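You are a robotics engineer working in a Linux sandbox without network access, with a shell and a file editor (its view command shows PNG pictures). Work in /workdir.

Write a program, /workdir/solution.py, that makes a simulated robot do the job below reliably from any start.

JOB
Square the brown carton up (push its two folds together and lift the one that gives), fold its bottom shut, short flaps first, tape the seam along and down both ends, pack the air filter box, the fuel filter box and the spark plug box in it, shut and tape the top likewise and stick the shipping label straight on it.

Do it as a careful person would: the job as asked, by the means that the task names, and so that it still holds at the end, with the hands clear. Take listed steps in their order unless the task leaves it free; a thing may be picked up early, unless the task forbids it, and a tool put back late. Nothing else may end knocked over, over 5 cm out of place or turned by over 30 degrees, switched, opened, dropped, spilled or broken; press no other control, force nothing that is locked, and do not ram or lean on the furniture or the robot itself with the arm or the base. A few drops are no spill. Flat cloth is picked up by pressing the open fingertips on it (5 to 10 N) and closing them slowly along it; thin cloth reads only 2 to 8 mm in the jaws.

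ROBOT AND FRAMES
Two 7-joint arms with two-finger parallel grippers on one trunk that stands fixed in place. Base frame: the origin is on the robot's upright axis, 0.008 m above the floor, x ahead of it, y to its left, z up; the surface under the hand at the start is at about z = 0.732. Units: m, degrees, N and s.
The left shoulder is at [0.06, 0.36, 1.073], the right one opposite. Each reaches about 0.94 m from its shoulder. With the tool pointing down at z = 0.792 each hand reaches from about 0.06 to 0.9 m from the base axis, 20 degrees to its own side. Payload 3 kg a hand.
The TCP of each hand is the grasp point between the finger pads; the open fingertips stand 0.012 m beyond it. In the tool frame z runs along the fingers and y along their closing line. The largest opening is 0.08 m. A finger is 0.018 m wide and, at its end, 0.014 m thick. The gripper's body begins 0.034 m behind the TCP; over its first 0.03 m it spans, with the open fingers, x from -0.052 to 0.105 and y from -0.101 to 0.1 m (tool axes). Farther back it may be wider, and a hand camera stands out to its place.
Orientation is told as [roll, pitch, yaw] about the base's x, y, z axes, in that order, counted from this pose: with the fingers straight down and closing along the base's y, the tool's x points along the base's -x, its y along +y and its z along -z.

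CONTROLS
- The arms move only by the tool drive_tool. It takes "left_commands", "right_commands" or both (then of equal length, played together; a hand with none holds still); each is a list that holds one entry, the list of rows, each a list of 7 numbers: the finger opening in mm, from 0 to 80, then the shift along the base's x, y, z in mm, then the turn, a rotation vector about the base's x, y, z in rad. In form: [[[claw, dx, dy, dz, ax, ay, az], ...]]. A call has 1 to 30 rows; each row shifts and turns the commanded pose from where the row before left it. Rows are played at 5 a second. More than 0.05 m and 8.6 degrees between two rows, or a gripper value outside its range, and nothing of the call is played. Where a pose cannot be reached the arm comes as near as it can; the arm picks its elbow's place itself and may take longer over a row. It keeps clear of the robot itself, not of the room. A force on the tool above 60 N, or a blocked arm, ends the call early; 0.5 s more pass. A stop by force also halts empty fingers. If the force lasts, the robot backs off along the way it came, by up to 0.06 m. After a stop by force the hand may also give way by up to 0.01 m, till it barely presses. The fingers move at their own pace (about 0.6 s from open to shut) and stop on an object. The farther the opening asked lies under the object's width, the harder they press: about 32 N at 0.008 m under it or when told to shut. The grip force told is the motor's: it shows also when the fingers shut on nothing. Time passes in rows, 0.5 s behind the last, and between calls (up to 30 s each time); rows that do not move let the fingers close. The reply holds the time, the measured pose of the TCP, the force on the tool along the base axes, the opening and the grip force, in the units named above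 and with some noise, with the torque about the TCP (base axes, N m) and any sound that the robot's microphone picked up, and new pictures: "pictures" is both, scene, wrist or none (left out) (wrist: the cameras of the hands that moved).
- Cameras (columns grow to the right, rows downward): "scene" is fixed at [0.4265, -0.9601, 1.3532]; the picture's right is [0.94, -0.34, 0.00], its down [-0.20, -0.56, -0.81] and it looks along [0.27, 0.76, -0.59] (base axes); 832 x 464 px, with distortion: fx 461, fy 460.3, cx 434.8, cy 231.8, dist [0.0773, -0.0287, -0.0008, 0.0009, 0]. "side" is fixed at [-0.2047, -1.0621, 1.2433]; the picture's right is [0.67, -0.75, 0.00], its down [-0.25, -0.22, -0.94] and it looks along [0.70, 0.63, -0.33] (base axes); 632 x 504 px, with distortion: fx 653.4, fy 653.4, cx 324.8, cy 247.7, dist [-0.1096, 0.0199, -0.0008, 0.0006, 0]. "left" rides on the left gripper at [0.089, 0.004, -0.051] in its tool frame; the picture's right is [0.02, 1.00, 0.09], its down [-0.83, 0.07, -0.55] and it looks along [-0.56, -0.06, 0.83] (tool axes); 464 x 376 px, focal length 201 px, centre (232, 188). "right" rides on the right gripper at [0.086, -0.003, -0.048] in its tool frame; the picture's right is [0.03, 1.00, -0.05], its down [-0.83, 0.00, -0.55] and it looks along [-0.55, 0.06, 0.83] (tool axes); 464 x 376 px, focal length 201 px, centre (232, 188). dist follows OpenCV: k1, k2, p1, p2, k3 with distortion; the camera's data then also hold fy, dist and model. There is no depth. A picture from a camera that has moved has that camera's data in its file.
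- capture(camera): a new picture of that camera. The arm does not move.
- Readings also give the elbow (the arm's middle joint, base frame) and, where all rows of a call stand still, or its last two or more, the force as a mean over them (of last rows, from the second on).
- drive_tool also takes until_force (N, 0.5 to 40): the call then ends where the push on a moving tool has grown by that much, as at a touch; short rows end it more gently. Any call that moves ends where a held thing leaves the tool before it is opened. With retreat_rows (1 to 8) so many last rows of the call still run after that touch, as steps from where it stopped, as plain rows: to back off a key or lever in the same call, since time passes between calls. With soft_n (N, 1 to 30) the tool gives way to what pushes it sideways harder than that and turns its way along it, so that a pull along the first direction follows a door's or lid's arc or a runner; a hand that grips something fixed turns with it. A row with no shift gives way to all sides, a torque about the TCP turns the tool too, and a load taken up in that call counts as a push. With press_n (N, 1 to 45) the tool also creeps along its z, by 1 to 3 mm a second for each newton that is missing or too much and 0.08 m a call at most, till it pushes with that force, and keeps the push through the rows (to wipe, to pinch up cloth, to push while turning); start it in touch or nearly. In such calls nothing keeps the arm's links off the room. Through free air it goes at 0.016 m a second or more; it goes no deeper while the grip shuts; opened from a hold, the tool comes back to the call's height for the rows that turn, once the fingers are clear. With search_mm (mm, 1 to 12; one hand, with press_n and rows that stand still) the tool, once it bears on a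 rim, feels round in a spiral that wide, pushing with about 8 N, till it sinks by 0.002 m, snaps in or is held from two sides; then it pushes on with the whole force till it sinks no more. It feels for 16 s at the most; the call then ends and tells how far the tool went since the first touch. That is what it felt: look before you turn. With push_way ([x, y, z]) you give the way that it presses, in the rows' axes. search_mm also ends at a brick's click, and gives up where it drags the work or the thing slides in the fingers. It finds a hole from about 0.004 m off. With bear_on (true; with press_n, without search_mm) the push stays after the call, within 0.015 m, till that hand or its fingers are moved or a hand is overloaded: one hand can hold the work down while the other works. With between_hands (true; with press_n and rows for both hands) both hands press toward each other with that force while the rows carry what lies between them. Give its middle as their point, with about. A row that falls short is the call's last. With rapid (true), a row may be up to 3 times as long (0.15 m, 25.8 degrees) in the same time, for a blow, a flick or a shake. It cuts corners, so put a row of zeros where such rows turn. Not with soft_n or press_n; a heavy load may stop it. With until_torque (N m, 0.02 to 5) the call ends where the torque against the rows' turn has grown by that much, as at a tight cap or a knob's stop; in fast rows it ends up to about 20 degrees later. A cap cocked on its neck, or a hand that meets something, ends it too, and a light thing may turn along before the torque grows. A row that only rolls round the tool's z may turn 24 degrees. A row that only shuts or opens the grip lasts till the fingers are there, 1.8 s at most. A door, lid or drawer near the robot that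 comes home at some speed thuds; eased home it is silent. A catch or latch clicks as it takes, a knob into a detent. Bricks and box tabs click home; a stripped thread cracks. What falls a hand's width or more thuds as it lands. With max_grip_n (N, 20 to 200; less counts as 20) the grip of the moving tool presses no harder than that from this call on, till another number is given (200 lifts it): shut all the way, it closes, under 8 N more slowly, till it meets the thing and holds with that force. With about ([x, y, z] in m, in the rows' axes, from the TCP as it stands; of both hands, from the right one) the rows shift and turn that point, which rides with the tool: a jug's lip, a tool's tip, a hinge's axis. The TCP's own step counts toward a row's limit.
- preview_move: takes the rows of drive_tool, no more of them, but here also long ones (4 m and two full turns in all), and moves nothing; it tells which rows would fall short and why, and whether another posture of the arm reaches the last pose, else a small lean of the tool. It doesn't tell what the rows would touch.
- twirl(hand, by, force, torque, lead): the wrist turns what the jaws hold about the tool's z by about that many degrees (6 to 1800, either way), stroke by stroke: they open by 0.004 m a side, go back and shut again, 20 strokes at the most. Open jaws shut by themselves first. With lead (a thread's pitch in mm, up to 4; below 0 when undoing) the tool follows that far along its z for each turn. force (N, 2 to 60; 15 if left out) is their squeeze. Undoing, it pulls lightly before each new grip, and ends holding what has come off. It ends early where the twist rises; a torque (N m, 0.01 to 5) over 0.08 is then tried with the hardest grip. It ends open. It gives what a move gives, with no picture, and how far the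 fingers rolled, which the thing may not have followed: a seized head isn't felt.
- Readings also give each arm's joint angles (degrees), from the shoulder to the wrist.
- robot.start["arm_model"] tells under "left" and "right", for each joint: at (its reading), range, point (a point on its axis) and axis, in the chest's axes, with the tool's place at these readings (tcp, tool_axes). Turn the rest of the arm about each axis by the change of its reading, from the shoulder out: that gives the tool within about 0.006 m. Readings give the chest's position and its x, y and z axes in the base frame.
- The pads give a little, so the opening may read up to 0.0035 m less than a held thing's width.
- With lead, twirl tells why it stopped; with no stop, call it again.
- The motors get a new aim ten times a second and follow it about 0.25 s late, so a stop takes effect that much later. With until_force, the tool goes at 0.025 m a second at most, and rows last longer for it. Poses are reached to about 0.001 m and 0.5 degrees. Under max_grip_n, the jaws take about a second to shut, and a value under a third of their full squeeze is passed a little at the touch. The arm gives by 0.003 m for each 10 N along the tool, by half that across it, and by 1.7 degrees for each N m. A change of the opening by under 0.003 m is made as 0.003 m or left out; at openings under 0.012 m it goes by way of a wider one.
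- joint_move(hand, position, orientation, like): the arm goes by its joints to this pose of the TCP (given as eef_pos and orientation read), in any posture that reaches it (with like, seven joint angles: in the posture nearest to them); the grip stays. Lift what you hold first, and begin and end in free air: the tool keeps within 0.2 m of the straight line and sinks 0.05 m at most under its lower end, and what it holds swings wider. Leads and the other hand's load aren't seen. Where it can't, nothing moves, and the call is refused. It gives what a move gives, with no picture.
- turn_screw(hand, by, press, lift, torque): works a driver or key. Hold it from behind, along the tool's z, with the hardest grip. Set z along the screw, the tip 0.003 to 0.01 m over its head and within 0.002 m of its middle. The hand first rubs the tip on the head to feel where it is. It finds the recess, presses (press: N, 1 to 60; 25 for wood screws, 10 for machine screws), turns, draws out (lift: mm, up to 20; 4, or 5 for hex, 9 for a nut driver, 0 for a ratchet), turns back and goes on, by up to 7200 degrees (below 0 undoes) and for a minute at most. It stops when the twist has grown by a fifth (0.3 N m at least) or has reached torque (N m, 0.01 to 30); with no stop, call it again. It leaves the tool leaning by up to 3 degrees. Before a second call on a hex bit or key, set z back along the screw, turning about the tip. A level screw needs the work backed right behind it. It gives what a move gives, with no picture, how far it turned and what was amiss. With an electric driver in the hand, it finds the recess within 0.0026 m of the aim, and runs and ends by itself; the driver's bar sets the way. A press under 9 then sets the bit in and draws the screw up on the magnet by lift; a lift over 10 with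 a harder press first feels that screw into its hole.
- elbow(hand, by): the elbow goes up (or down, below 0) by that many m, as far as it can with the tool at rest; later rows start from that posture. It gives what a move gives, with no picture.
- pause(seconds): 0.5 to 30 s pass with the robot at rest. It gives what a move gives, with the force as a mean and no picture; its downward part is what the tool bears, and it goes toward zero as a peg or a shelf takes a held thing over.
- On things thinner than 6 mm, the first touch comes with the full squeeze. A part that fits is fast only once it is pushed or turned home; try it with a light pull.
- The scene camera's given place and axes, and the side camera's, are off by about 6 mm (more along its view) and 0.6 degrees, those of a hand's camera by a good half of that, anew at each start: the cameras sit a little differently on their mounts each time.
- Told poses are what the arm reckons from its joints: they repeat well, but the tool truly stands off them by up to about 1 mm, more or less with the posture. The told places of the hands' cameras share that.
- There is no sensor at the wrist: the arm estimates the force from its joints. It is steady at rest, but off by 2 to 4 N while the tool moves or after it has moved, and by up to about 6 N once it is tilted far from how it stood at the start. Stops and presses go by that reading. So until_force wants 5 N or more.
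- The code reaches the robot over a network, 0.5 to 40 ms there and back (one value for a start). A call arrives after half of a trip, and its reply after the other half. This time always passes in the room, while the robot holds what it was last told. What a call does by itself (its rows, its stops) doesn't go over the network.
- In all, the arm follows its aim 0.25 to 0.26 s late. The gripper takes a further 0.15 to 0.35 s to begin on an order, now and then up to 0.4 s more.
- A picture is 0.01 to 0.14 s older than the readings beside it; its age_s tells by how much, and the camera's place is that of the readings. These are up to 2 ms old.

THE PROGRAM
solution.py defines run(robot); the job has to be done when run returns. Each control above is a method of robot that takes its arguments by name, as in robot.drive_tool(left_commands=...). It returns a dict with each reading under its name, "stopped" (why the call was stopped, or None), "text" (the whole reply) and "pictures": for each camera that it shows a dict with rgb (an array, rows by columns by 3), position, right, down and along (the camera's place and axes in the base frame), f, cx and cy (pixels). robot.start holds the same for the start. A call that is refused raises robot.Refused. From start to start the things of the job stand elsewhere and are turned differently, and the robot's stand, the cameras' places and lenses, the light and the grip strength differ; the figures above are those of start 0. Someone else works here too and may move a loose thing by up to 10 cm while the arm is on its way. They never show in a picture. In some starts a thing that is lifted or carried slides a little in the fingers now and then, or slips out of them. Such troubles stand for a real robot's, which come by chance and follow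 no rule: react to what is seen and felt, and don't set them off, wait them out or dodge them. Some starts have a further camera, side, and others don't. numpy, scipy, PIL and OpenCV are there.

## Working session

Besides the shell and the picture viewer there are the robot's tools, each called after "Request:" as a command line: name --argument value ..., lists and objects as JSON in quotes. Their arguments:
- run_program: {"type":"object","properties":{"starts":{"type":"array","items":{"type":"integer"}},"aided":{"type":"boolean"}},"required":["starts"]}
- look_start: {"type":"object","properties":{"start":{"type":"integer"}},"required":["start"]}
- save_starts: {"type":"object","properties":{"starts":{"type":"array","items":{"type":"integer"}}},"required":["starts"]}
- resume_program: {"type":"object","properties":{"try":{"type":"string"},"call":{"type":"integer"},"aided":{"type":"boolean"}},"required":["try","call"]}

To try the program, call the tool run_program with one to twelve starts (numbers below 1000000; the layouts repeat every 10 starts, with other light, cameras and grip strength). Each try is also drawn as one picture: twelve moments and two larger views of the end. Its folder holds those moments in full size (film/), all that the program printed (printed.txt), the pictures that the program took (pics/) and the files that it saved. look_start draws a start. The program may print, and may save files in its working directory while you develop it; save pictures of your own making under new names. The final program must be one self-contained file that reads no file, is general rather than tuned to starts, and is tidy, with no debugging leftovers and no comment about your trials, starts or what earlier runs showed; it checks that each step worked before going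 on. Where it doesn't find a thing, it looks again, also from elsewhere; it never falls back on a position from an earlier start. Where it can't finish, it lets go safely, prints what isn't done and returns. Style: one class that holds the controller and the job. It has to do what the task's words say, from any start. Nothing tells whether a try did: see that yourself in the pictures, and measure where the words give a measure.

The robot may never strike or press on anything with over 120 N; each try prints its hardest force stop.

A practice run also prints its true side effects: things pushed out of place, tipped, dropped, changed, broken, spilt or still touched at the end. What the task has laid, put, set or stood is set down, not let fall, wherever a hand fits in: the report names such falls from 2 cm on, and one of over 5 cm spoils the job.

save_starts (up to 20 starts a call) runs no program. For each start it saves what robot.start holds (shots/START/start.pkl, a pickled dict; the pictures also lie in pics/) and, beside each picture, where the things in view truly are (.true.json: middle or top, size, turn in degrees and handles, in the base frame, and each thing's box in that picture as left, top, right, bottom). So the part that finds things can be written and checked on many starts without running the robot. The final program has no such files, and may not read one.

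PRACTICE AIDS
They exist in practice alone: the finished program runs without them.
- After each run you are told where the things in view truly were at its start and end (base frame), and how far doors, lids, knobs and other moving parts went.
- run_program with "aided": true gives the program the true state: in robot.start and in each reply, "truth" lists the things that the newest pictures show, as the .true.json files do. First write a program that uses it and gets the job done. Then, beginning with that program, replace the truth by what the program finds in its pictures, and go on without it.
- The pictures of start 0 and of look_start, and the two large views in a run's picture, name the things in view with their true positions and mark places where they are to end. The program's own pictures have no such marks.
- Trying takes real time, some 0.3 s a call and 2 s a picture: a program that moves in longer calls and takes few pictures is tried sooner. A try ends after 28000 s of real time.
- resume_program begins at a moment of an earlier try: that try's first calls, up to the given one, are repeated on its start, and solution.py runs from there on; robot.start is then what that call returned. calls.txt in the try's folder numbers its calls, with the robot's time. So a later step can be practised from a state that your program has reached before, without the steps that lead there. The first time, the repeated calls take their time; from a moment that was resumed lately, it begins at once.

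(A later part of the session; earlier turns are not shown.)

Request:
resume_program --try "125_start136" --call 162 --aided true

```text
start 136: the program ran to its end; ended at 660 s after 139 calls; force stops 0; side effects: none; picture: runs/127_start136/film.png
truly, at the start (base frame, m): brown carton middle [0.703, -0.138, 0.747], turned -86.0 degrees; air filter box middle [0.68, 0.252, 0.765], turned 167.0 degrees; brown carton inside top [0.658, -0.141, 0.824], turned -86.0 degrees; fuel filter box middle [0.796, 0.106, 0.765], turned 158.0 degrees; spark plug box middle [0.667, 0.14, 0.759], turned 64.0 degrees; shipping label middle [0.857, 0.215, 0.821], turned -112.0 degrees; brown carton back bottom flap middle [0.625, -0.294, 0.756], turned to 0.0 degrees (shut 90.0, open 0.0); brown carton back wall middle [0.714, -0.287, 0.756], turned to 178.0 degrees (shut 90.0, open 0.0); brown carton front bottom flap middle [0.614, -0.144, 0.747], turned to 0.0 degrees (shut 90.0, open 0.0); brown carton left bottom flap middle [0.616, -0.109, 0.754], turned to 0.0 degrees (shut 90.0, open 0.0); brown carton left wall middle [0.7, -0.103, 0.754], turned to 2.0 degrees (shut 90.0, open 0.0); brown carton right bottom flap middle [0.632, -0.328, 0.75], turned to -0.0 degrees (shut 90.0, open 0.0); brown carton right wall middle [0.716, -0.322, 0.75], turned to 2.0 degrees (shut 90.0, open 0.0); brown carton back top flap middle [0.802, -0.281, 0.756], turned to 0.0 degrees (shut 90.0, open 0.0); brown carton front top flap middle [0.791, -0.131, 0.747], turned to 0.0 degrees (shut 90.0, open 0.0); brown carton left top flap middle [0.785, -0.096, 0.754], turned to 0.0 degrees (shut 90.0, open 0.0)
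truly, at the end (base frame, m): brown carton middle [0.644, -0.149, 0.872], turned -8.0 degrees; air filter box middle [0.68, 0.252, 0.765], turned 167.0 degrees; brown carton inside top [0.655, -0.073, 0.917], turned -8.0 degrees; fuel filter box middle [0.683, 0.361, 0.765], turned 159.0 degrees; spark plug box middle [0.781, 0.289, 0.759], turned 95.0 degrees; shipping label middle [0.857, 0.215, 0.821], turned -112.0 degrees; brown carton right bottom flap middle [0.73, -0.082, 0.918], turned to 91.7 degrees (shut 90.0, open 0.0); brown carton front bottom flap middle [0.65, -0.111, 0.923], turned to 90.3 degrees (shut 90.0, open 0.0); brown carton back bottom flap middle [0.665, -0.035, 0.922], turned to 90.4 degrees (shut 90.0, open 0.0); brown carton right wall middle [0.768, -0.089, 0.872], turned to 88.4 degrees (shut 90.0, open 0.0); brown carton left bottom flap middle [0.584, -0.063, 0.918], turned to 90.9 degrees (shut 90.0, open 0.0); brown carton back wall middle [0.67, 0.003, 0.872], turned to 91.6 degrees (shut 90.0, open 0.0); brown carton right top flap middle [0.768, -0.089, 0.787], turned to 0.0 degrees (shut 90.0, open 0.0); brown carton left wall middle [0.546, -0.057, 0.872], turned to 88.4 degrees (shut 90.0, open 0.0); brown carton front top flap middle [0.644, -0.148, 0.783], turned to 0.4 degrees (shut 90.0, open 0.0); brown carton back top flap middle [0.67, 0.003, 0.783], turned to 0.3 degrees (shut 90.0, open 0.0)
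truly, parts that move: brown carton back bottom flap turns from 90 (shut) to 0 (open) degrees: 0 at the start, -87.4 to 90.4 on the way, 90.4 at the end; brown carton back wall turns from 90 (shut) to 0 (open) degrees: 178 at the start, 45 to 178 on the way, 91.6 at the end; brown carton front bottom flap turns from 90 (shut) to 0 (open) degrees: 0 at the start, -87.9 to 90.4 on the way, 90.3 at the end; brown carton left bottom flap turns from 90 (shut) to 0 (open) degrees: 0 at the start, 0 to 148.5 on the way, 90.9 at the end; brown carton left wall turns from 90 (shut) to 0 (open) degrees: 2 at the start, 2 to 135 on the way, 88.4 at the end; brown carton right bottom flap turns from 90 (shut) to 0 (open) degrees: -0 at the start, -0 to 151 on the way, 91.7 at the end; brown carton right wall turns from 90 (shut) to 0 (open) degrees: 2 at the start, 2 to 135 on the way, 88.4 at the end; brown carton back top flap turns from 90 (shut) to 0 (open) degrees: 0 at the start, -0.1 to 0.5 on the way, 0.3 at the end
```

```bash
cd /workdir && grep -v "gun v\|confirm" runs/127*/log.txt | sed 's/  */ /g' | cut -c1-170
```

```text
STEP 6 turning it lengthwise (call 162, t 342, cpu 0)
 [180] carton v[177, 180] [0.91] [ 0.656 -0.075 -9.953] [91.5 -1.9 -2.3 -2. -0. ] true th 91.1 at [ 1.2 0.9 126.2] yaw 0.1 tilt 0.0 flaps [1, 0, 0, 0]
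STEP 7 folding the short bottom flaps (call 180, t 369, cpu 1)
 [184] carton v[182, 184] [0.92] [ 0.656 -0.075 -9.921] [91.5 -1.6 -2.5 -2. 0. ] true th 91.1 at [ 1.2 1. 126.1] yaw 0.1 tilt 0.0 flaps [1, 0, 0, 0]
 [195] carton v[193, 195] [0.92] [ 0.656 -0.075 -9.382] [ 90.3 -51.1 -2.1 -52.8 -0.2] true th 90.1 at [ 1.4 0.6 126.2] yaw -0.1 tilt 0.0 flaps [-52, 0, -51, 0]
 [213] carton v[211, 213] [0.91] [ 0.656 -0.074 -8.648] [ 89.9 -51.3 88.9 -53. 89. ] true th 89.5 at [ 1. 1. 126.2] yaw -0.2 tilt 0.1 flaps [-52, 92, -51, 90]
STEP 8 folding the long bottom flaps (call 213, t 481, cpu 2)
 [224] carton v[222, 224] [0.85] [ 0.655 -0.074 -7.854] [88.9 54.6 89.9 53.6 90. ] true th 88.5 at [ 1.3 0.9 126.2] yaw -0.3 tilt 0.0 flaps [53, 92, 53, 90]
STEP 9 taping the bottom (call 224, t 528, cpu 2)
 [249] elbow F4 ['right hand out of reach, approached as far as the arm can: row 1']
 [253] carton v[251, 253] [0.91] [ 0.654 -0.073 -7.916] [88.8 54.1 90.4 53.4 90. ] true th 88.5 at [ 1.5 0.7 126.2] yaw -0.2 tilt 0.0 flaps [53, 92, 53, 90]
 [255] grip v[255] [0.94, 0.94, 0.94, 0.94, 0.94, 0.94, 0.94, 0.94, 0.94, 0.94, 0.94, 0.94, 0.65, 0.68, 0.47, 0.92] [-1. 0. 0.8] 0.2
 [286] drive_tool F17 ['heard: snap']
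 [301] carton v[298, 301] [0.82] [ 0.658 -0.073 -8.502] [89.2 89.5 90. 89.9 90. ] true th 88.4 at [ -1.4 0.2 126.2] yaw 0.3 tilt 0.0 flaps [90, 92, 90, 91]
END (call 301, t 660, cpu 5)
```

```bash
cd /workdir && ls && cat build.sh && wc -l src/*.py && ls -d runs/* 2>/dev/null | tail -5; cat sm.sh
```

```text
__pycache__
build.sh
dev
gp.py
lg.sh
lg2.sh
mk.sh
mont.py
pics
rp.py
runs
shots
sm.sh
solution.py
src
start0
summ.py
tp.py
tw.py
#!/bin/sh
# build.sh            -> clean solution.py
# build.sh FIRST LAST [RUN|-] [TRIES] [extra.py] -> with the dev harness
cd /workdir; cat src/*.py > solution.py
if [ -n "$1" ]; then
  R=""; [ -n "$3" ] && [ "$3" != "-" ] && R=$(basename $(ls -d runs/$3* | head -1))
  cat dev/harness.py $5 >> solution.py
  echo "FIRST, LAST, RESUME, TRIES, AT = $1, $2, '$R', ${4:-0}, ${AT:-0}" >> solution.py
  [ -n "$R" ] && python3 -c "import pickle;print('$R call',pickle.load(open('runs/$R/step$1.pkl','rb'))['n'])"
fi
python3 -m py_compile solution.py
   248 src/a_base.py
   210 src/b_paths.py
   322 src/c_vision.py
   194 src/d_control.py
   275 src/e_seeing.py
   165 src/f_planning.py
   198 src/g_handling.py
   519 src/h_job.py
  2131 total
runs/125_start137
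runs/125_start138
runs/125_start139
runs/126_start136
runs/127_start136
#!/bin/sh
# short summary of runs: troubles only
cd /workdir; N=${1:-$(ls runs | tail -1 | cut -c1-3)}
for R in runs/${N}*; do echo "== $R $(tail -n 2 $R/printed.txt | cut -c1-200)"; awk '/^STEP/{s=$2; next} /^  \[[0-9]+\] / && !/NOT FOUND/ {next} /heard: snap.\]/{next} /F[0-9]+ +\[.hardest press[^,]*, trunk[^,]*\]/{next} /joint_move was refused/{next} {gsub(/  +/," "); gsub(/out of reach, approached as far as the arm can/,"OOR"); print s":"substr($0,1,170)}' $R/log.txt | head -${2:-14}; done
```

```bash
cd /workdir && cat src/h_job.py
```

```text
    # ------------------------------------------------------------ the job

    def survey(self):
        """Finds the things, and feels at a free spot how high the table is."""
        views = self.balance_colours(self.overview())
        self.find_all(views)
        spot = next(self.free_places(np.array([0.6, -0.1, self.table]), 0.045))
        hand = 'left' if spot[1] > 0 else 'right'
        probes = [(hand, (TIP * Z, turn(Z, yaw) @ TOOL_DOWN, 15), 0) for yaw in range(-90, 90, 30)]
        probe = probes[self.grip_costs(probes, (spot, np.eye(3)), self.obstacles()).argmin()][1]
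        self.travel(hand, [shifted(probe, spot + 0.09 * Z)])
        self.table = self.touch(hand, -0.13 * Z)[2] - TIP
        felt = self.arm_now(hand)
        self.nudge(hand, 0.09 * Z)
        self.find('carton', views)
        self.calibrate_cameras()
        self.find_all(self.overview())
        if clearance(felt, self.obstacles()) < 0.002:
            raise RuntimeError('something has been moved to where the table was felt')

    def clear_work_area(self):
        for name in sorted(('gun', *GOODS), key=lambda name: self.handiness(name, self.frames[name])):
            if self.awkwardness(name, self.frames[name]) > 0.8:
                self.attempt(self.clear_away, name)

    def make_room(self):
        self.choose_places()
        self.clear_work_area()

    def slide_carton(self):
        """Draws or pushes the flat carton to where both arms reach its folds."""
        work = squaring_work()
        presses = [(hand, pressing(x * X + 3 * CARD * Z, 90, lean, 80), abs(x - WIDTH / 2) * 5 + lean / 100)
                   for hand in HANDS for x in (0.035, WIDTH / 2, 0.115) for lean in (0, 20)]
        for _ in range(7):
            now, goal, force = self.frames['carton'], self.squaring_place, 8
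            if apart(now, goal) < (0.03 if self.burden(now, *work)[0] < self.burden(goal, *work)[0] + 0.4 else 0.015):
                return
            if 'carton' in self.clinging:
                way, goal = self.next_push(goal)
                presses, force = box_pushes(FLAT_CARTON, way, 80), 0
                if self.grip_costs(presses, now, self.obstacles('carton')).min() > 1.5:
                    self.swept = np.vstack([self.swept, np.r_[within(now, presses[0][1])[0], 0.08]])
                    self.clear_work_area()
            if not self.drag('carton', goal, presses, force):
                self.make_room()

    def square_up(self):
        self.find('carton')
        if self.forms['carton'][0] < 6 and apart(self.frames['carton'], self.squaring_place) > 0.03:
            self.make_room()
            self.slide_carton()
        angle = self.forms['carton'][0]
        paths = placed(self.frames['carton'], raising_paths(min(angle, 89)))
        outward = {hand: -SIDE[hand] * self.frames['carton'][1] @ X for hand in HANDS}
        self.travel_both({hand: [shifted(path[0], 0.008 * outward[hand] + 0.06 * Z)] + path for hand, path in paths.items()})
        self.move({hand: [shifted(path[0], 0.008 * outward[hand] + 0.008 * Z)] for hand, path in paths.items()})
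        for hand in HANDS if angle < 6 else ['left']:
            lowest = min((self.aimed[hand][1] @ [x, 0, TIP])[2] for x in (-TIP_HALF, TIP_HALF))
            error = self.touch(hand, -0.025 * Z)[2] + lowest - self.table
            paths[hand] = [shifted(point, error * Z) for point in paths[hand]]
            self.nudge(hand, 0.005 * Z)
        self.move({hand: path[:3] for hand, path in paths.items()}, step=0.003, hold=1)
        self.move({hand: path[2:] for hand, path in paths.items()}, step=0.014, hold=1)
        self.move({'left': [shifted(paths['left'][-1], out * outward['left'] + up * Z) for out, up in ((0.015, 0.015), (0.06, 0.16), (0.2, 0.24))]})
        beyond = [at_lifted_fold(a, 0, 0.006 * sin(a)) for a in (*range(95, 131, 5), 133)]
        self.move(placed(self.frames['carton'], {'right': beyond}), step=0.02)
        self.call('pause', seconds=30)
        self.move(placed(self.frames['carton'], {'right': [at_lifted_fold(a, 0, 0.004) for a in (*range(130, 94, -5), 92)]}), step=0.02, hold=1)
        self.nudge('right', 0.06 * Z, step=0.01)
        self.note('carton', self.frames['carton'], [88])
        self.find('carton')
        if abs(self.forms['carton'][0] - 90) > 7:
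            raise RuntimeError('the carton has not stayed square')

    def clamp_carton(self, axis, half, begin, rolls, height, goal, end):
        """Clamps the carton between the hands at a point, rolls them from one angle to another, and sets that point down in a goal frame."""
        frame = self.frames['carton']
        start = placed(frame, clamping_paths(axis, half, [(begin, rolls[0], gap) for gap in (0.03, 0.012, -0.008)]))
        turning = joined(*[placed(blend(frame, goal, share), clamping_paths(axis, half, [
            ((begin + (end - begin) * share) * LEVEL + height * Z, np.interp(share, (0, 1), rolls), -0.008)])) for share in np.linspace(0, 1, 21)])
        finish = placed(goal, clamping_paths(axis, half, [(end + 0.0005 * Z, rolls[1], gap) for gap in (-0.008, 0.012, 0.03)]))
        self.travel_both(joined(start, turning, finish))
        free = {hand: self.force(hand) for hand in HANDS}
        self.move(start, step=0.006, hold=2)
        if sum((free[hand] - self.force(hand)) @ frame[1] @ axis * SIDE[hand] for hand in HANDS) < 10:
            raise RuntimeError('the hands do not feel the carton between them')
        self.move(turning, step=0.014)
        self.move(finish, step=0.007)

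    def stand_on_flaps(self):
        """Stands the tube up with its bottom flaps on top."""
        if not self.middle:
            angle = self.forms['carton'][0]
            goal = within(self.work_place, (0 * X, turn(Z, -QUARTER_TURN)))
            self.clamp_carton(X, ON_END, WIDTH / 2 * cos(angle) * X + ON_SIDE * Z, (20, -70), 0.17, goal, ON_FLAPS * Z)
            self.middle = ON_FLAPS
            self.note('carton', goal, [angle, 0, 0, 0, 0])
        self.find('carton')

    def carry_carton(self, goal, angle):
        """Takes the carton by its long flaps to a place, and sets its walls to an angle on the way."""
        frame, (now, *flaps) = self.frames['carton'], self.forms['carton']
        skew = WIDTH / 2 * (cos(now) - cos(angle))

        def pinch(share, rise, opening):
            paths = pinching_paths(self.middle, flaps[::2], rise, opening)
            return placed(blend(frame, goal, share), {hand: [shifted(path[0], -SIDE[hand] * skew * share * X)] for hand, path in paths.items()})

        carrying = joined(*[pinch(share, 0.003, 0) for share in np.linspace(0, 1, 20)])
        self.travel_both(joined(pinch(0, 0.04, 40), carrying))
        if self.move(pinch(0, 0, 40), until_force=8):
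            raise RuntimeError('a finger came down on a flap')
        self.move(pinch(0, 0, 0), hold=2, max_grip_n=20)
        if min(map(self.gap, HANDS)) < 0.001:
            raise RuntimeError('the fingers missed a flap')
        self.move(carrying, hold=2)
        for rise, opening in ((0, 0), (0, 40), (0.04, 40)):
            self.move(pinch(1, rise, opening), hold=1)
        self.note('carton', goal, [angle, *flaps])
        self.find('carton')

    def shift_carton(self, goal):
        point = max(self.middle, 0.08) * Z
        self.clamp_carton(-Y, ON_SIDE, point, (0, 0), point[2] + 0.008, goal, point)
        self.note('carton', goal)
        self.find('carton')

    def bring_carton(self, goal):
        """Sees to it that the standing carton is at a place: by its long flaps while they are open, or else by its walls."""
        for _ in range(4):
            if apart(self.frames['carton'], goal) < 0.025:
                return
            if max(self.forms['carton'][1::2]) < 20:
                self.carry_carton(goal, self.forms['carton'][0])
            else:
                self.shift_carton(goal)

    def turn_lengthwise(self):
        """Turns the tube to its place and sets it just past square, where a squeeze on its ends doesn't fold it flat again."""
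        for _ in range(4):
            if apart(self.frames['carton'], self.work_place) > 0.012 or not 90.3 < self.forms['carton'][0] < 92.2:
                self.carry_carton(self.work_place, 91.7)

    def work_flaps(self, make_paths, *legs, dwell=0):
        """Takes both hands to the first stage of some work on two flaps and through its legs, resting before the last."""
        paths = [placed(self.frames['carton'], make_paths(self.middle, stages)) for stages in legs]
        self.travel_both(joined(*paths))
        for leg in paths[:-1]:
            if self.move(leg, until_force=24):
                raise RuntimeError('a flap does not give')
        self.call('pause', seconds=dwell)
        self.move(paths[-1], step=0.012, slack=0.03)

    def spread_long_flaps(self):
        """Bends the long flaps outward, so that the hands get in between them."""
        self.bring_carton(self.work_place)
        angle, *flaps = self.forms['carton']
        if max(flaps[::2]) > -35:
            inside = -0.014 - FLAP * sin(max(*flaps[::2], 0))
            self.work_flaps(long_flap_paths, [(inside, 0.095, 20), (inside, 0.05, 20)] + [pulling_out(a) for a in range(0, 91, 10)],
                            [pulling_out(a) for a in range(80, 29, -10)] + [(0.03, 0.13, 20)], dwell=20)
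            self.note('carton', self.frames['carton'], [angle, -50, flaps[1], -50, flaps[3]])
            self.find('carton')
            if max(self.forms['carton'][1::2]) > -35:
                raise RuntimeError('a long flap has not stayed out')

    def fold_short_flaps(self):
        """Bends the short flaps far enough in for them to spring back to level."""
        self.find('carton')
        self.spread_long_flaps()
        if self.middle == ON_FLAPS and self.forms['carton'][0] < 89.5:
            self.turn_lengthwise()
        angle, *flaps = self.forms['carton']
        first = min(*flaps[1::2], 60)
        fold = [(a, np.interp(a, (0, 90), (0.05, 0.03)), 0) for a in np.linspace(first, 155, 17)]
        self.work_flaps(short_flap_paths, [(first, 0.1, 0.01), (first, 0.05, 0.01)] + fold,
                        [(a, 0.03, 0) for a in range(145, 69, -10)] + [(20, 0.1, 0)], dwell=30)
        self.note('carton', self.frames['carton'], [angle, flaps[0], 90, flaps[2], 90])
        self.find('carton')
        if min(self.forms['carton'][2::2]) < 78:
            raise RuntimeError('a short flap has not stayed down')

    def fold_long_flaps(self):
        self.bring_carton(self.work_place)
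        angle, *flaps = self.forms['carton']
        fold = [pushing_in(a) for a in np.linspace(min(flaps[::2]) - 12, 98, 16)]
        self.work_flaps(long_flap_paths, [(fold[0][0] + 0.03, 0.09, 45), (fold[0][0] + 0.02, *fold[0][1:])] + fold,
                        [pushing_in(a) for a in range(90, 29, -10)] + [(0.05, 0.12, 30)], dwell=25)
        self.note('carton', self.frames['carton'], [angle, 50, 90, 50, 90])
        self.find('carton')
        if min(self.forms['carton'][1::2]) < 38:
            raise RuntimeError('a long flap has not stayed in')

    def view_carton(self, hand, eye, target, body=None):
        """A view whose places are told from the middle of the lid."""
        origin, axes = shifted(self.frames['carton'], (self.middle + LID) * Z)
        return self.view_from(hand, origin + axes @ eye, origin + axes @ target, None if body is None else axes @ body)

    def gun_path(self, *stages):
        """A stage's twist about the fingers presses the roller on: the gun stays as it is, while the arm or the jaws give."""
        def point(x, rise, slope, twist=0):
            return within(within(gun_at(self.middle, x, rise, slope), self.held['right'][1]), (0 * X, turn(Z, twist), 0))

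        return placed(self.frames['carton'], {'right': [point(*stage) for stage in stages]})

    def lid_path(self, *stages):
        return placed(self.frames['carton'], {'left': [on_lid(self.middle, *stage) for stage in stages]})

    def fetch_gun(self):
        """Brings the gun over the carton's far end, with the elbow high so that the wrist stays clear of its stops."""
        self.clear_away('gun')
        self.bring_carton(self.work_place)
        self.gun_rest = self.frames['gun']
        self.take('gun', lambda: self.best_grip('gun', lambda hand, grip, reluctance: np.inf if reluctance else 0))
        self.travel('right', self.gun_path((0.15, 0.075, 90), (0.15, -0.05, 96), (-0.05, 0, 40), (-0.122, -0.045, 40))['right'])
        with contextlib.suppress(RuntimeError):
            self.call('elbow', hand='right', by=0.2)
        self.zero_aim('right')
        self.find('carton', [self.view_carton('left', eye, -0.06 * Z) for eye in ((-0.12, 0.2, 0.16), (-0.24, 0.02, 0.15))])
        if apart(self.frames['carton'], self.work_place) > 0.035:
            raise RuntimeError('the carton has been moved')
        self.check_gun_grip(self.view_carton('left', (-0.1, 0.01, 0.2), (0.15, 0, 0.11), Z))

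    def press_roller(self, *stage):
        """Aims the gun at a stage, and returns how far the arm gives at the roller, in the carton's axes."""
        self.move(self.gun_path(stage), step=0.004, swing=1.5, hold=1)
        reached, aimed = (within(within(pose, inverse(self.held['right'][1])), (GUN_ROLLER, np.eye(3)))[0]
                          for pose in (self.pose('right'), self.aimed['right']))
        return (reached - aimed) @ self.frames['carton'][1]

    def press_on_end(self, x, rise, slope):
        """Twists the roller against an end wall till the tape is heard and the arm has given a little more. Returns the twist."""
        self.heard, since = '', []
        for twist in np.sign(x) * np.r_[1:5, 6:27:2]:
            give = np.sign(x) * self.press_roller(x, rise, slope, twist)[0]
            if 'rip' in self.heard:
                since.append(give)
                if give > since[0] + 0.0015 or len(since) > 2:
                    break
        if not since:
            self.press_roller(1.2 * x, rise, slope)
            raise RuntimeError('the tape has not taken hold')
        return twist

    def press_on_lid(self, x):
        """Lowers the roller till it bears on the lid, which tells how far the gun has slid in the fingers."""
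        self.zero_aim('right')
        for rise in ROLLER_RADIUS - np.arange(-0.005, 0.02, 0.003):
            give = self.press_roller(x, rise, 90)[2]
            if give > 0.002:
                self.held['right'] = 'gun', shifted(self.held['right'][1], (ROLLER_RADIUS - rise - give) * X)
                return
        raise RuntimeError('the roller has not met the lid')

    def lay_tape(self):
        """Draws tape up the far end, along the seam and down the near end, while the left hand holds the flaps down."""
        self.travel('left', self.lid_path((-0.08, 0, 0.05))['left'])
        self.move(self.lid_path((-0.08, 0, -0.0127)), step=0.008, hold=1)
        self.note('carton', self.frames['carton'], [self.forms['carton'][0], 90, 90, 90, 90])
        self.confirm_carton()
        self.tape_far_end()
        self.press_on_lid(0.101)
        down = ROLLER_RADIUS - 0.004
        self.move(self.gun_path((0.099, down, 90), (0.07, down, 96), (0.017, down, 96)), step=0.005)
        self.move(self.lid_path((-0.08, 0, 0.04), (-0.08, 0.2, 0.05)), step=0.015)
        self.move(self.gun_path(*np.linspace((0.017, down, 96), (-0.053, down - 0.003, 40), 25)))
        self.travel('left', self.lid_path((0.04, 0.17, 0.055, 26))['left'])
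        self.move(self.lid_path((0.04, 0.05, 0.025, 26)))
        self.move(self.lid_path((0.04, 0.05, -0.011, 26)), step=0.005, hold=1)
        self.move(self.gun_path((-0.117, down - 0.003, 40)), step=0.004)
        self.tape_near_end()
        self.move(self.lid_path((0.04, 0.05, 0.04, 26), (0, 0.25, 0.06, 26)), step=0.02)

    def tape_far_end(self):
        """Rolls up the far end and lifts the roller over its edge."""
        self.move(self.gun_path((0.152, 0.025, 90), (0.147, -TAPE_END, 85)))
        twist = self.press_on_end(TAPE_REACH, -TAPE_END, 85)
        self.move(self.gun_path((TAPE_REACH, -0.002, 85, twist)), step=0.005)
        self.move(self.gun_path((TAPE_REACH, 0.006, 85, 2), (TAPE_REACH, 0.02, 86), (TAPE_REACH - 0.008, 0.025, 88), (0.101, 0.025, 90)),
                  step=0.005, swing=3)

    def tape_near_end(self):
        """Goes round the near edge, rolls down that end and tips the gun there till its blade cuts the tape."""
        x = 0.002 - TAPE_REACH
        self.move(self.gun_path((x - 0.004, 0.009, 40), (x - 0.013, 0.005, 40), (x - 0.013, -0.006, 40)), step=0.004)
        twist = self.press_on_end(x, -0.011, 40)
        self.move(self.gun_path((x, 0.004 - TAPE_END, 40, twist)), step=0.004)
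        for slope in range(48, 73, 6):
            if not self.heard.endswith('snap'):
                self.move(self.gun_path((x, 0.003 - TAPE_END, slope)), swing=2, hold=2)
        self.move(self.gun_path((x - 0.036, -0.045, 60)), step=0.005, swing=4)

    def lay_gun_down(self, frame):
        if self.held:
            self.put('right', frame)
        else:
            self.find('gun')
        for _ in range(3):
            if self.stances['gun'] or self.handiness('gun', self.frames['gun']) > IMPOSSIBLE:
                self.park('gun')
            if apart(self.frames['gun'], frame) > 0.03:
                self.relocate('gun', frame)

    def tape_shows(self):
        """Whether the long flaps lie shut and a strip stands out from the card along the seam and down both ends."""
        views = [self.view_carton(hand, (-0.2 * SIDE[hand], 0, 0.11), -0.08 * SIDE[hand] * X) for hand in HANDS]
        self.find('carton', views)
        origin, axes = shifted(self.frames['carton'], (self.middle + LID) * Z)
        for line in [np.linspace(-0.1 * X, 0.1 * X, 21)] + [np.linspace((x, 0, -0.012), (x, 0, -0.04), 8) for x in (-ON_END, ON_END)]:
            points, shows = origin + (line[:, None] + np.outer((-0.04, -0.01, 0.01, 0.04), Y)) @ axes.T, False
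            for view in views if line[0, 2] == 0 else [views[int(line[0, 0] > 0)]]:
                tone = sample(cv2.blur(view['tones'], (5, 3)), project(view, points))
                shows |= np.linalg.norm(tone[:, [1, 2]] - tone[:, [0, 3]], axis=-1).min(1) > 0.05
            if shows.mean() < 0.7:
                return False
        return min(self.forms['carton'][1::2]) > 80

    def tape_seam(self):
        self.attempt(self.fetch_gun)
        self.lay_tape()
        self.attempt(self.lay_gun_down, self.gun_rest)
        if not self.tape_shows():
            raise RuntimeError('the tape does not lie as it should')

    def turn_over(self):
        self.find('carton')
        if self.middle == ON_FLAPS:
            self.bring_carton(self.work_place)
        angle = self.forms['carton'][0]
        for stance, (begin, roll, height, end), middle, form in (
                (ON_FLAPS, (ON_FLAPS * Z, 45, 0.185, ON_END * Z), ON_END, [angle, 90, 90, 90, 90]),
                (ON_END, (ON_END * Z - 0.035 * X, 62, 0.16, (LID + 0.035) * Z), LID, [180 - angle, 0, 0, 0, 0])):
            if self.middle == stance:
                self.clamp_carton(-Y, ON_SIDE, begin, (roll, roll - 90), height, self.work_place, end)
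                self.middle = middle
                self.note('carton', self.work_place, form)
                self.find('carton')

    def in_carton_frame(self, name):
        return (corners(self.boxes[name][0]) - self.frames['carton'][0]) @ self.frames['carton'][1]

    def packing_path(self, name, hand, grip):
        under = self.boxes['air filter box'][0][2][2] * 2 if name == 'fuel filter box' else 0.005
        facing = (PACKING_OFFSET - abs(grip[0][0])) * X, turn(Z, 180 * (grip[1][0, 0] < 0))
        return [within(within(self.frames['carton'], pose), within(facing, opened(grip, self.aimed[hand][2])))
                for pose in packing_poses(name, hand, 2 * CARD + under)]

    def stowed(self, name):
        """Whether a box lies in the carton, under its rim, clear of the short flaps' swing and of the next box's place."""
        x, _, z = self.in_carton_frame(name).T
        depth = LID + SHORT_CREASE - z
        return (self.in_carton(self.frames[name][0]) and depth.min() > 0 and np.hypot(END_WALL - np.abs(x), depth).min() > FLAP - 0.012
                and (name != 'spark plug box' or x.max() < -0.028))

    def spread_fingers(self, hand, path):
        """Makes room at the end of a path into the carton by opening the empty fingers there."""
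        if not self.move({hand: [opened(point, 0) for point in path]}, step=0.01, until_force=9):
            self.move({hand: [opened(path[-1], opening) for opening in (*range(14, 71, 7), 50)]})
        self.move({hand: [opened(path[1], 50), opened(path[0], 80)]}, step=0.015)

    def pack(self, name):
        def bias(hand, grip, _):
            fits = abs(grip[1][2, 2] + cos(PACKING_LEAN)) < 0.01
            return easiest(hand, self.packing_path(name, hand, grip))[1].max() if fits else np.inf

        self.find('carton')
        self.find(name)
        if self.stowed(name) and self.handiness(name, self.frames[name]) > IMPOSSIBLE:
            return
        if self.stances[name] or not self.in_carton(self.frames[name][0]):
            self.park(name, 1.5)
        self.bring_carton(self.work_place)
        hand = self.take(name, lambda: self.best_grip(name, bias))
        grip = self.held[hand][1]
        self.travel(hand, self.packing_path(name, hand, grip))
        self.find('carton', [self.picture(hand)])
        path = self.packing_path(name, hand, grip)
        self.travel(hand, path)
        if self.move({hand: path}, step=0.01, swing=3, until_force=9) and apart(self.aimed[hand], path[-1]) > 0.012:
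            raise RuntimeError(f'the {name} met something on its way in')
        self.let_go(hand, 2000 * self.boxes[name][0][2][1] + 11)
        self.note(name, self.resting(name, place_of(within(self.aimed[hand], inverse(grip)))))
        self.move({hand: [opened(shifted(point, 0.025 * Z), self.aimed[hand][2]) for point in path[:0:-1]]}, step=0.01, swing=4)
        self.move({hand: [opened(path[0], 80)]})
        self.find(name, [self.picture(hand)])
        if name == 'spark plug box' and -0.032 < self.in_carton_frame(name)[:, 0].max() < -0.009:
            self.spread_fingers(hand, self.packing_path('air filter box', hand, grip))
            self.find(name, [self.picture(hand)])
        if not self.stowed(name):
            raise RuntimeError(f'the {name} does not lie well in the carton')

    def label_place(self):
        return within(self.frames['carton'], LABEL_PLACE)

    def clear_feeder(self):
        """Sets the shut carton aside if it stands where a hand has to go under the label."""
        def gap(place):
            return clearance(filled(within(self.frames['feeder'], PEELING_ROOM)),
                             [within(level_frame(*place, self.table), block((LENGTH, WIDTH, 2 * LID)))])

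        self.find('feeder')
        for _ in range(4):
            now = place_of(self.frames['carton'])
            if gap(now) < 0.015:
                goal = self.best_place_for(labelling_work(), [now + y * Y for y in np.arange(-0.2, 0.21, 0.04)],
                                           lambda place: np.linalg.norm((place - now) / (0.5, 0.5, 30)) + (max(0.04 - gap(place), 0) / 0.015) ** 2)
                self.shift_carton(goal)

    def peel_label(self):
        """Takes the label off its feeder by its free end."""
        def cost(choice):
            hand, way = choice
            return max(self.grip_costs([(hand, point, 0) for point in path], frame, self.obstacles(name)).max() for name, frame, path in (
                ('feeder', self.frames['feeder'], peeling_path(way)), ('carton', self.label_place(), laying_path(way)))) - 0.15 * way * SIDE[hand]

        for _ in range(4):
            hand, way = min(itertools.product(HANDS, (1, -1)), key=cost)
            top = self.frames['feeder'][0] + FEEDER[2] * Z
            self.find('feeder', [self.view_from(hand, top + 0.2 * Z - 0.08 * X, top)])
            planned = self.frames['feeder']
            self.travel(hand, [within(planned, point) for point in peeling_path(way)])
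            self.find('feeder', [self.picture(hand)])
            if apart(planned, self.frames['feeder']) < 0.008:
                break
        path = [within(self.frames['feeder'], point) for point in peeling_path(way)]
        if self.move({hand: path[:3]}, until_force=10):
            raise RuntimeError('the fingers met the feeder')
        self.grip(hand, 0, 20)
        self.move({hand: path[3:]}, step=0.006)
        if self.fit('feeder', [self.picture(hand)], place_of(self.frames['feeder']))[0] > 0.7:
            raise RuntimeError('the label is still on its feeder')
        self.held[hand] = 'label', label_grip(0.01 - LABEL[0] / 2, 0, 32, 0, way)

    def pinning_pose(self, hand, place):
        """The pose on the label's far end that leaves the other arm the most room to draw back."""
        pins = pinning_grips(hand)
        holder = arm_spheres(OTHER[hand], self.joints(OTHER[hand])[None])[0, :-4]
        holder = np.vstack([holder, holder - np.r_[0.08 * place[1][:, 0], 0]])
        joints = easiest(hand, [within(place, pin) for _, pin, _ in pins])[0]
        near = np.maximum(0.08 - separation(arm_spheres(hand, joints)[:, :-4], holder), 0)
        return within(place, pins[np.argmin(self.grip_costs(pins, place, self.obstacles('carton')) + (near / 0.04) ** 2)][1])

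    def stick_label(self):
        """Lays the label on the lid, where the other hand pins it while the fingers are peeled off its glue."""
        for hand, (_, grip) in list(self.held.items()):
            other, laying = OTHER[hand], laying_path(np.sign(grip[1][1, 0]))
            self.travel(hand, [within(self.label_place(), point) for point in laying])
            self.find('carton', [self.view_carton(other, (0, -0.22 * SIDE[hand], 0.2), 0 * X)])
            place = self.label_place()
            self.move({hand: [within(place, point) for point in laying]}, step=0.005)
            pin = self.pinning_pose(other, place)
            over = shifted(pin, 0.045 * Z)
            self.travel(other, [shifted(over, 0.1 * SIDE[other] * Y), over, pin])
            self.move({other: [over]})
            self.move({other: [shifted(pin, -0.004 * Z)]}, step=0.004, hold=1)
            self.let_go(hand, 16)
            self.nudge(hand, place[1] @ [-0.06, 0, 0], step=0.003)
            self.nudge(hand, place[1] @ [-0.08, 0, 0.05], step=0.01, slack=0.1)
            self.move({other: [over]}, step=0.005)
        self.note('label', self.label_place())

    def press_label(self):
        hand = 'left' if self.frames['label'][0][1] > 0 else 'right'
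        self.retire(OTHER[hand])
        presses = [within(self.frames['label'], (x * X + (TIP + rise) * Z, TOOL_DOWN, 36)) for x in (0.04, 0, -0.04) for rise in (0.04, -0.007, 0.02)]
        self.travel(hand, presses)
        for i in range(0, len(presses), 3):
            self.move({hand: presses[i:i + 2]}, step=0.006, hold=3)
            self.move({hand: presses[i + 2:i + 3]}, step=0.006)
        views = [self.view_carton(hand, (0, 0.03 * SIDE[hand], 0.24), 0 * X)]
        self.find('carton', views)
        if not self.locate('label', views) or not self.in_carton(self.frames['label'][0]):
            raise RuntimeError('the label does not show on the lid')
        if abs(wrap(place_of(self.frames['label'])[2] - place_of(self.frames['carton'])[2])) > 8:
            self.flaws.append('sticking the label on straight')

    def tidy_up(self):
        self.lay_gun_down(self.homes['gun'])
        for hand in HANDS:
            self.retire(hand)

    def steps(self):
        return [('finding the things', self.survey),
                ('making room', self.make_room),
                ('drawing the carton near', self.slide_carton),
                ('checking the cameras', self.calibrate_cameras),
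                ('squaring the carton up', self.square_up),
                ('standing it bottom up', self.stand_on_flaps),
                ('turning it lengthwise', self.turn_lengthwise),
                ('folding the short bottom flaps', self.fold_short_flaps),
                ('folding the long bottom flaps', self.fold_long_flaps),
                ('taping the bottom', self.tape_seam),
                ('turning the carton over', self.turn_over),
                ('opening its top', self.spread_long_flaps),
                *[('packing the ' + name, self.pack, name) for name in GOODS],
                ('folding the short top flaps', self.fold_short_flaps),
                ('folding the long top flaps', self.fold_long_flaps),
                ('taping the top', self.tape_seam),
                ('making way to the label', self.clear_feeder),
                ('peeling the label off', self.peel_label),
                ('sticking it on', self.stick_label),
                ('pressing it down', self.press_label),
                ('putting the tape gun back', self.tidy_up)]

    def run(self):
        steps = self.steps()
        for i, (_, *step) in enumerate(steps):
            try:
                self.attempt(*step)
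            except RuntimeError:
                self.flaws += [name for name, *_ in steps[i:]]
                break
        print('Not done: ' + ', '.join(self.flaws) if self.flaws else 'The carton is packed, taped and labelled.')


def run(robot):
    CartonPacker(robot).run()
```

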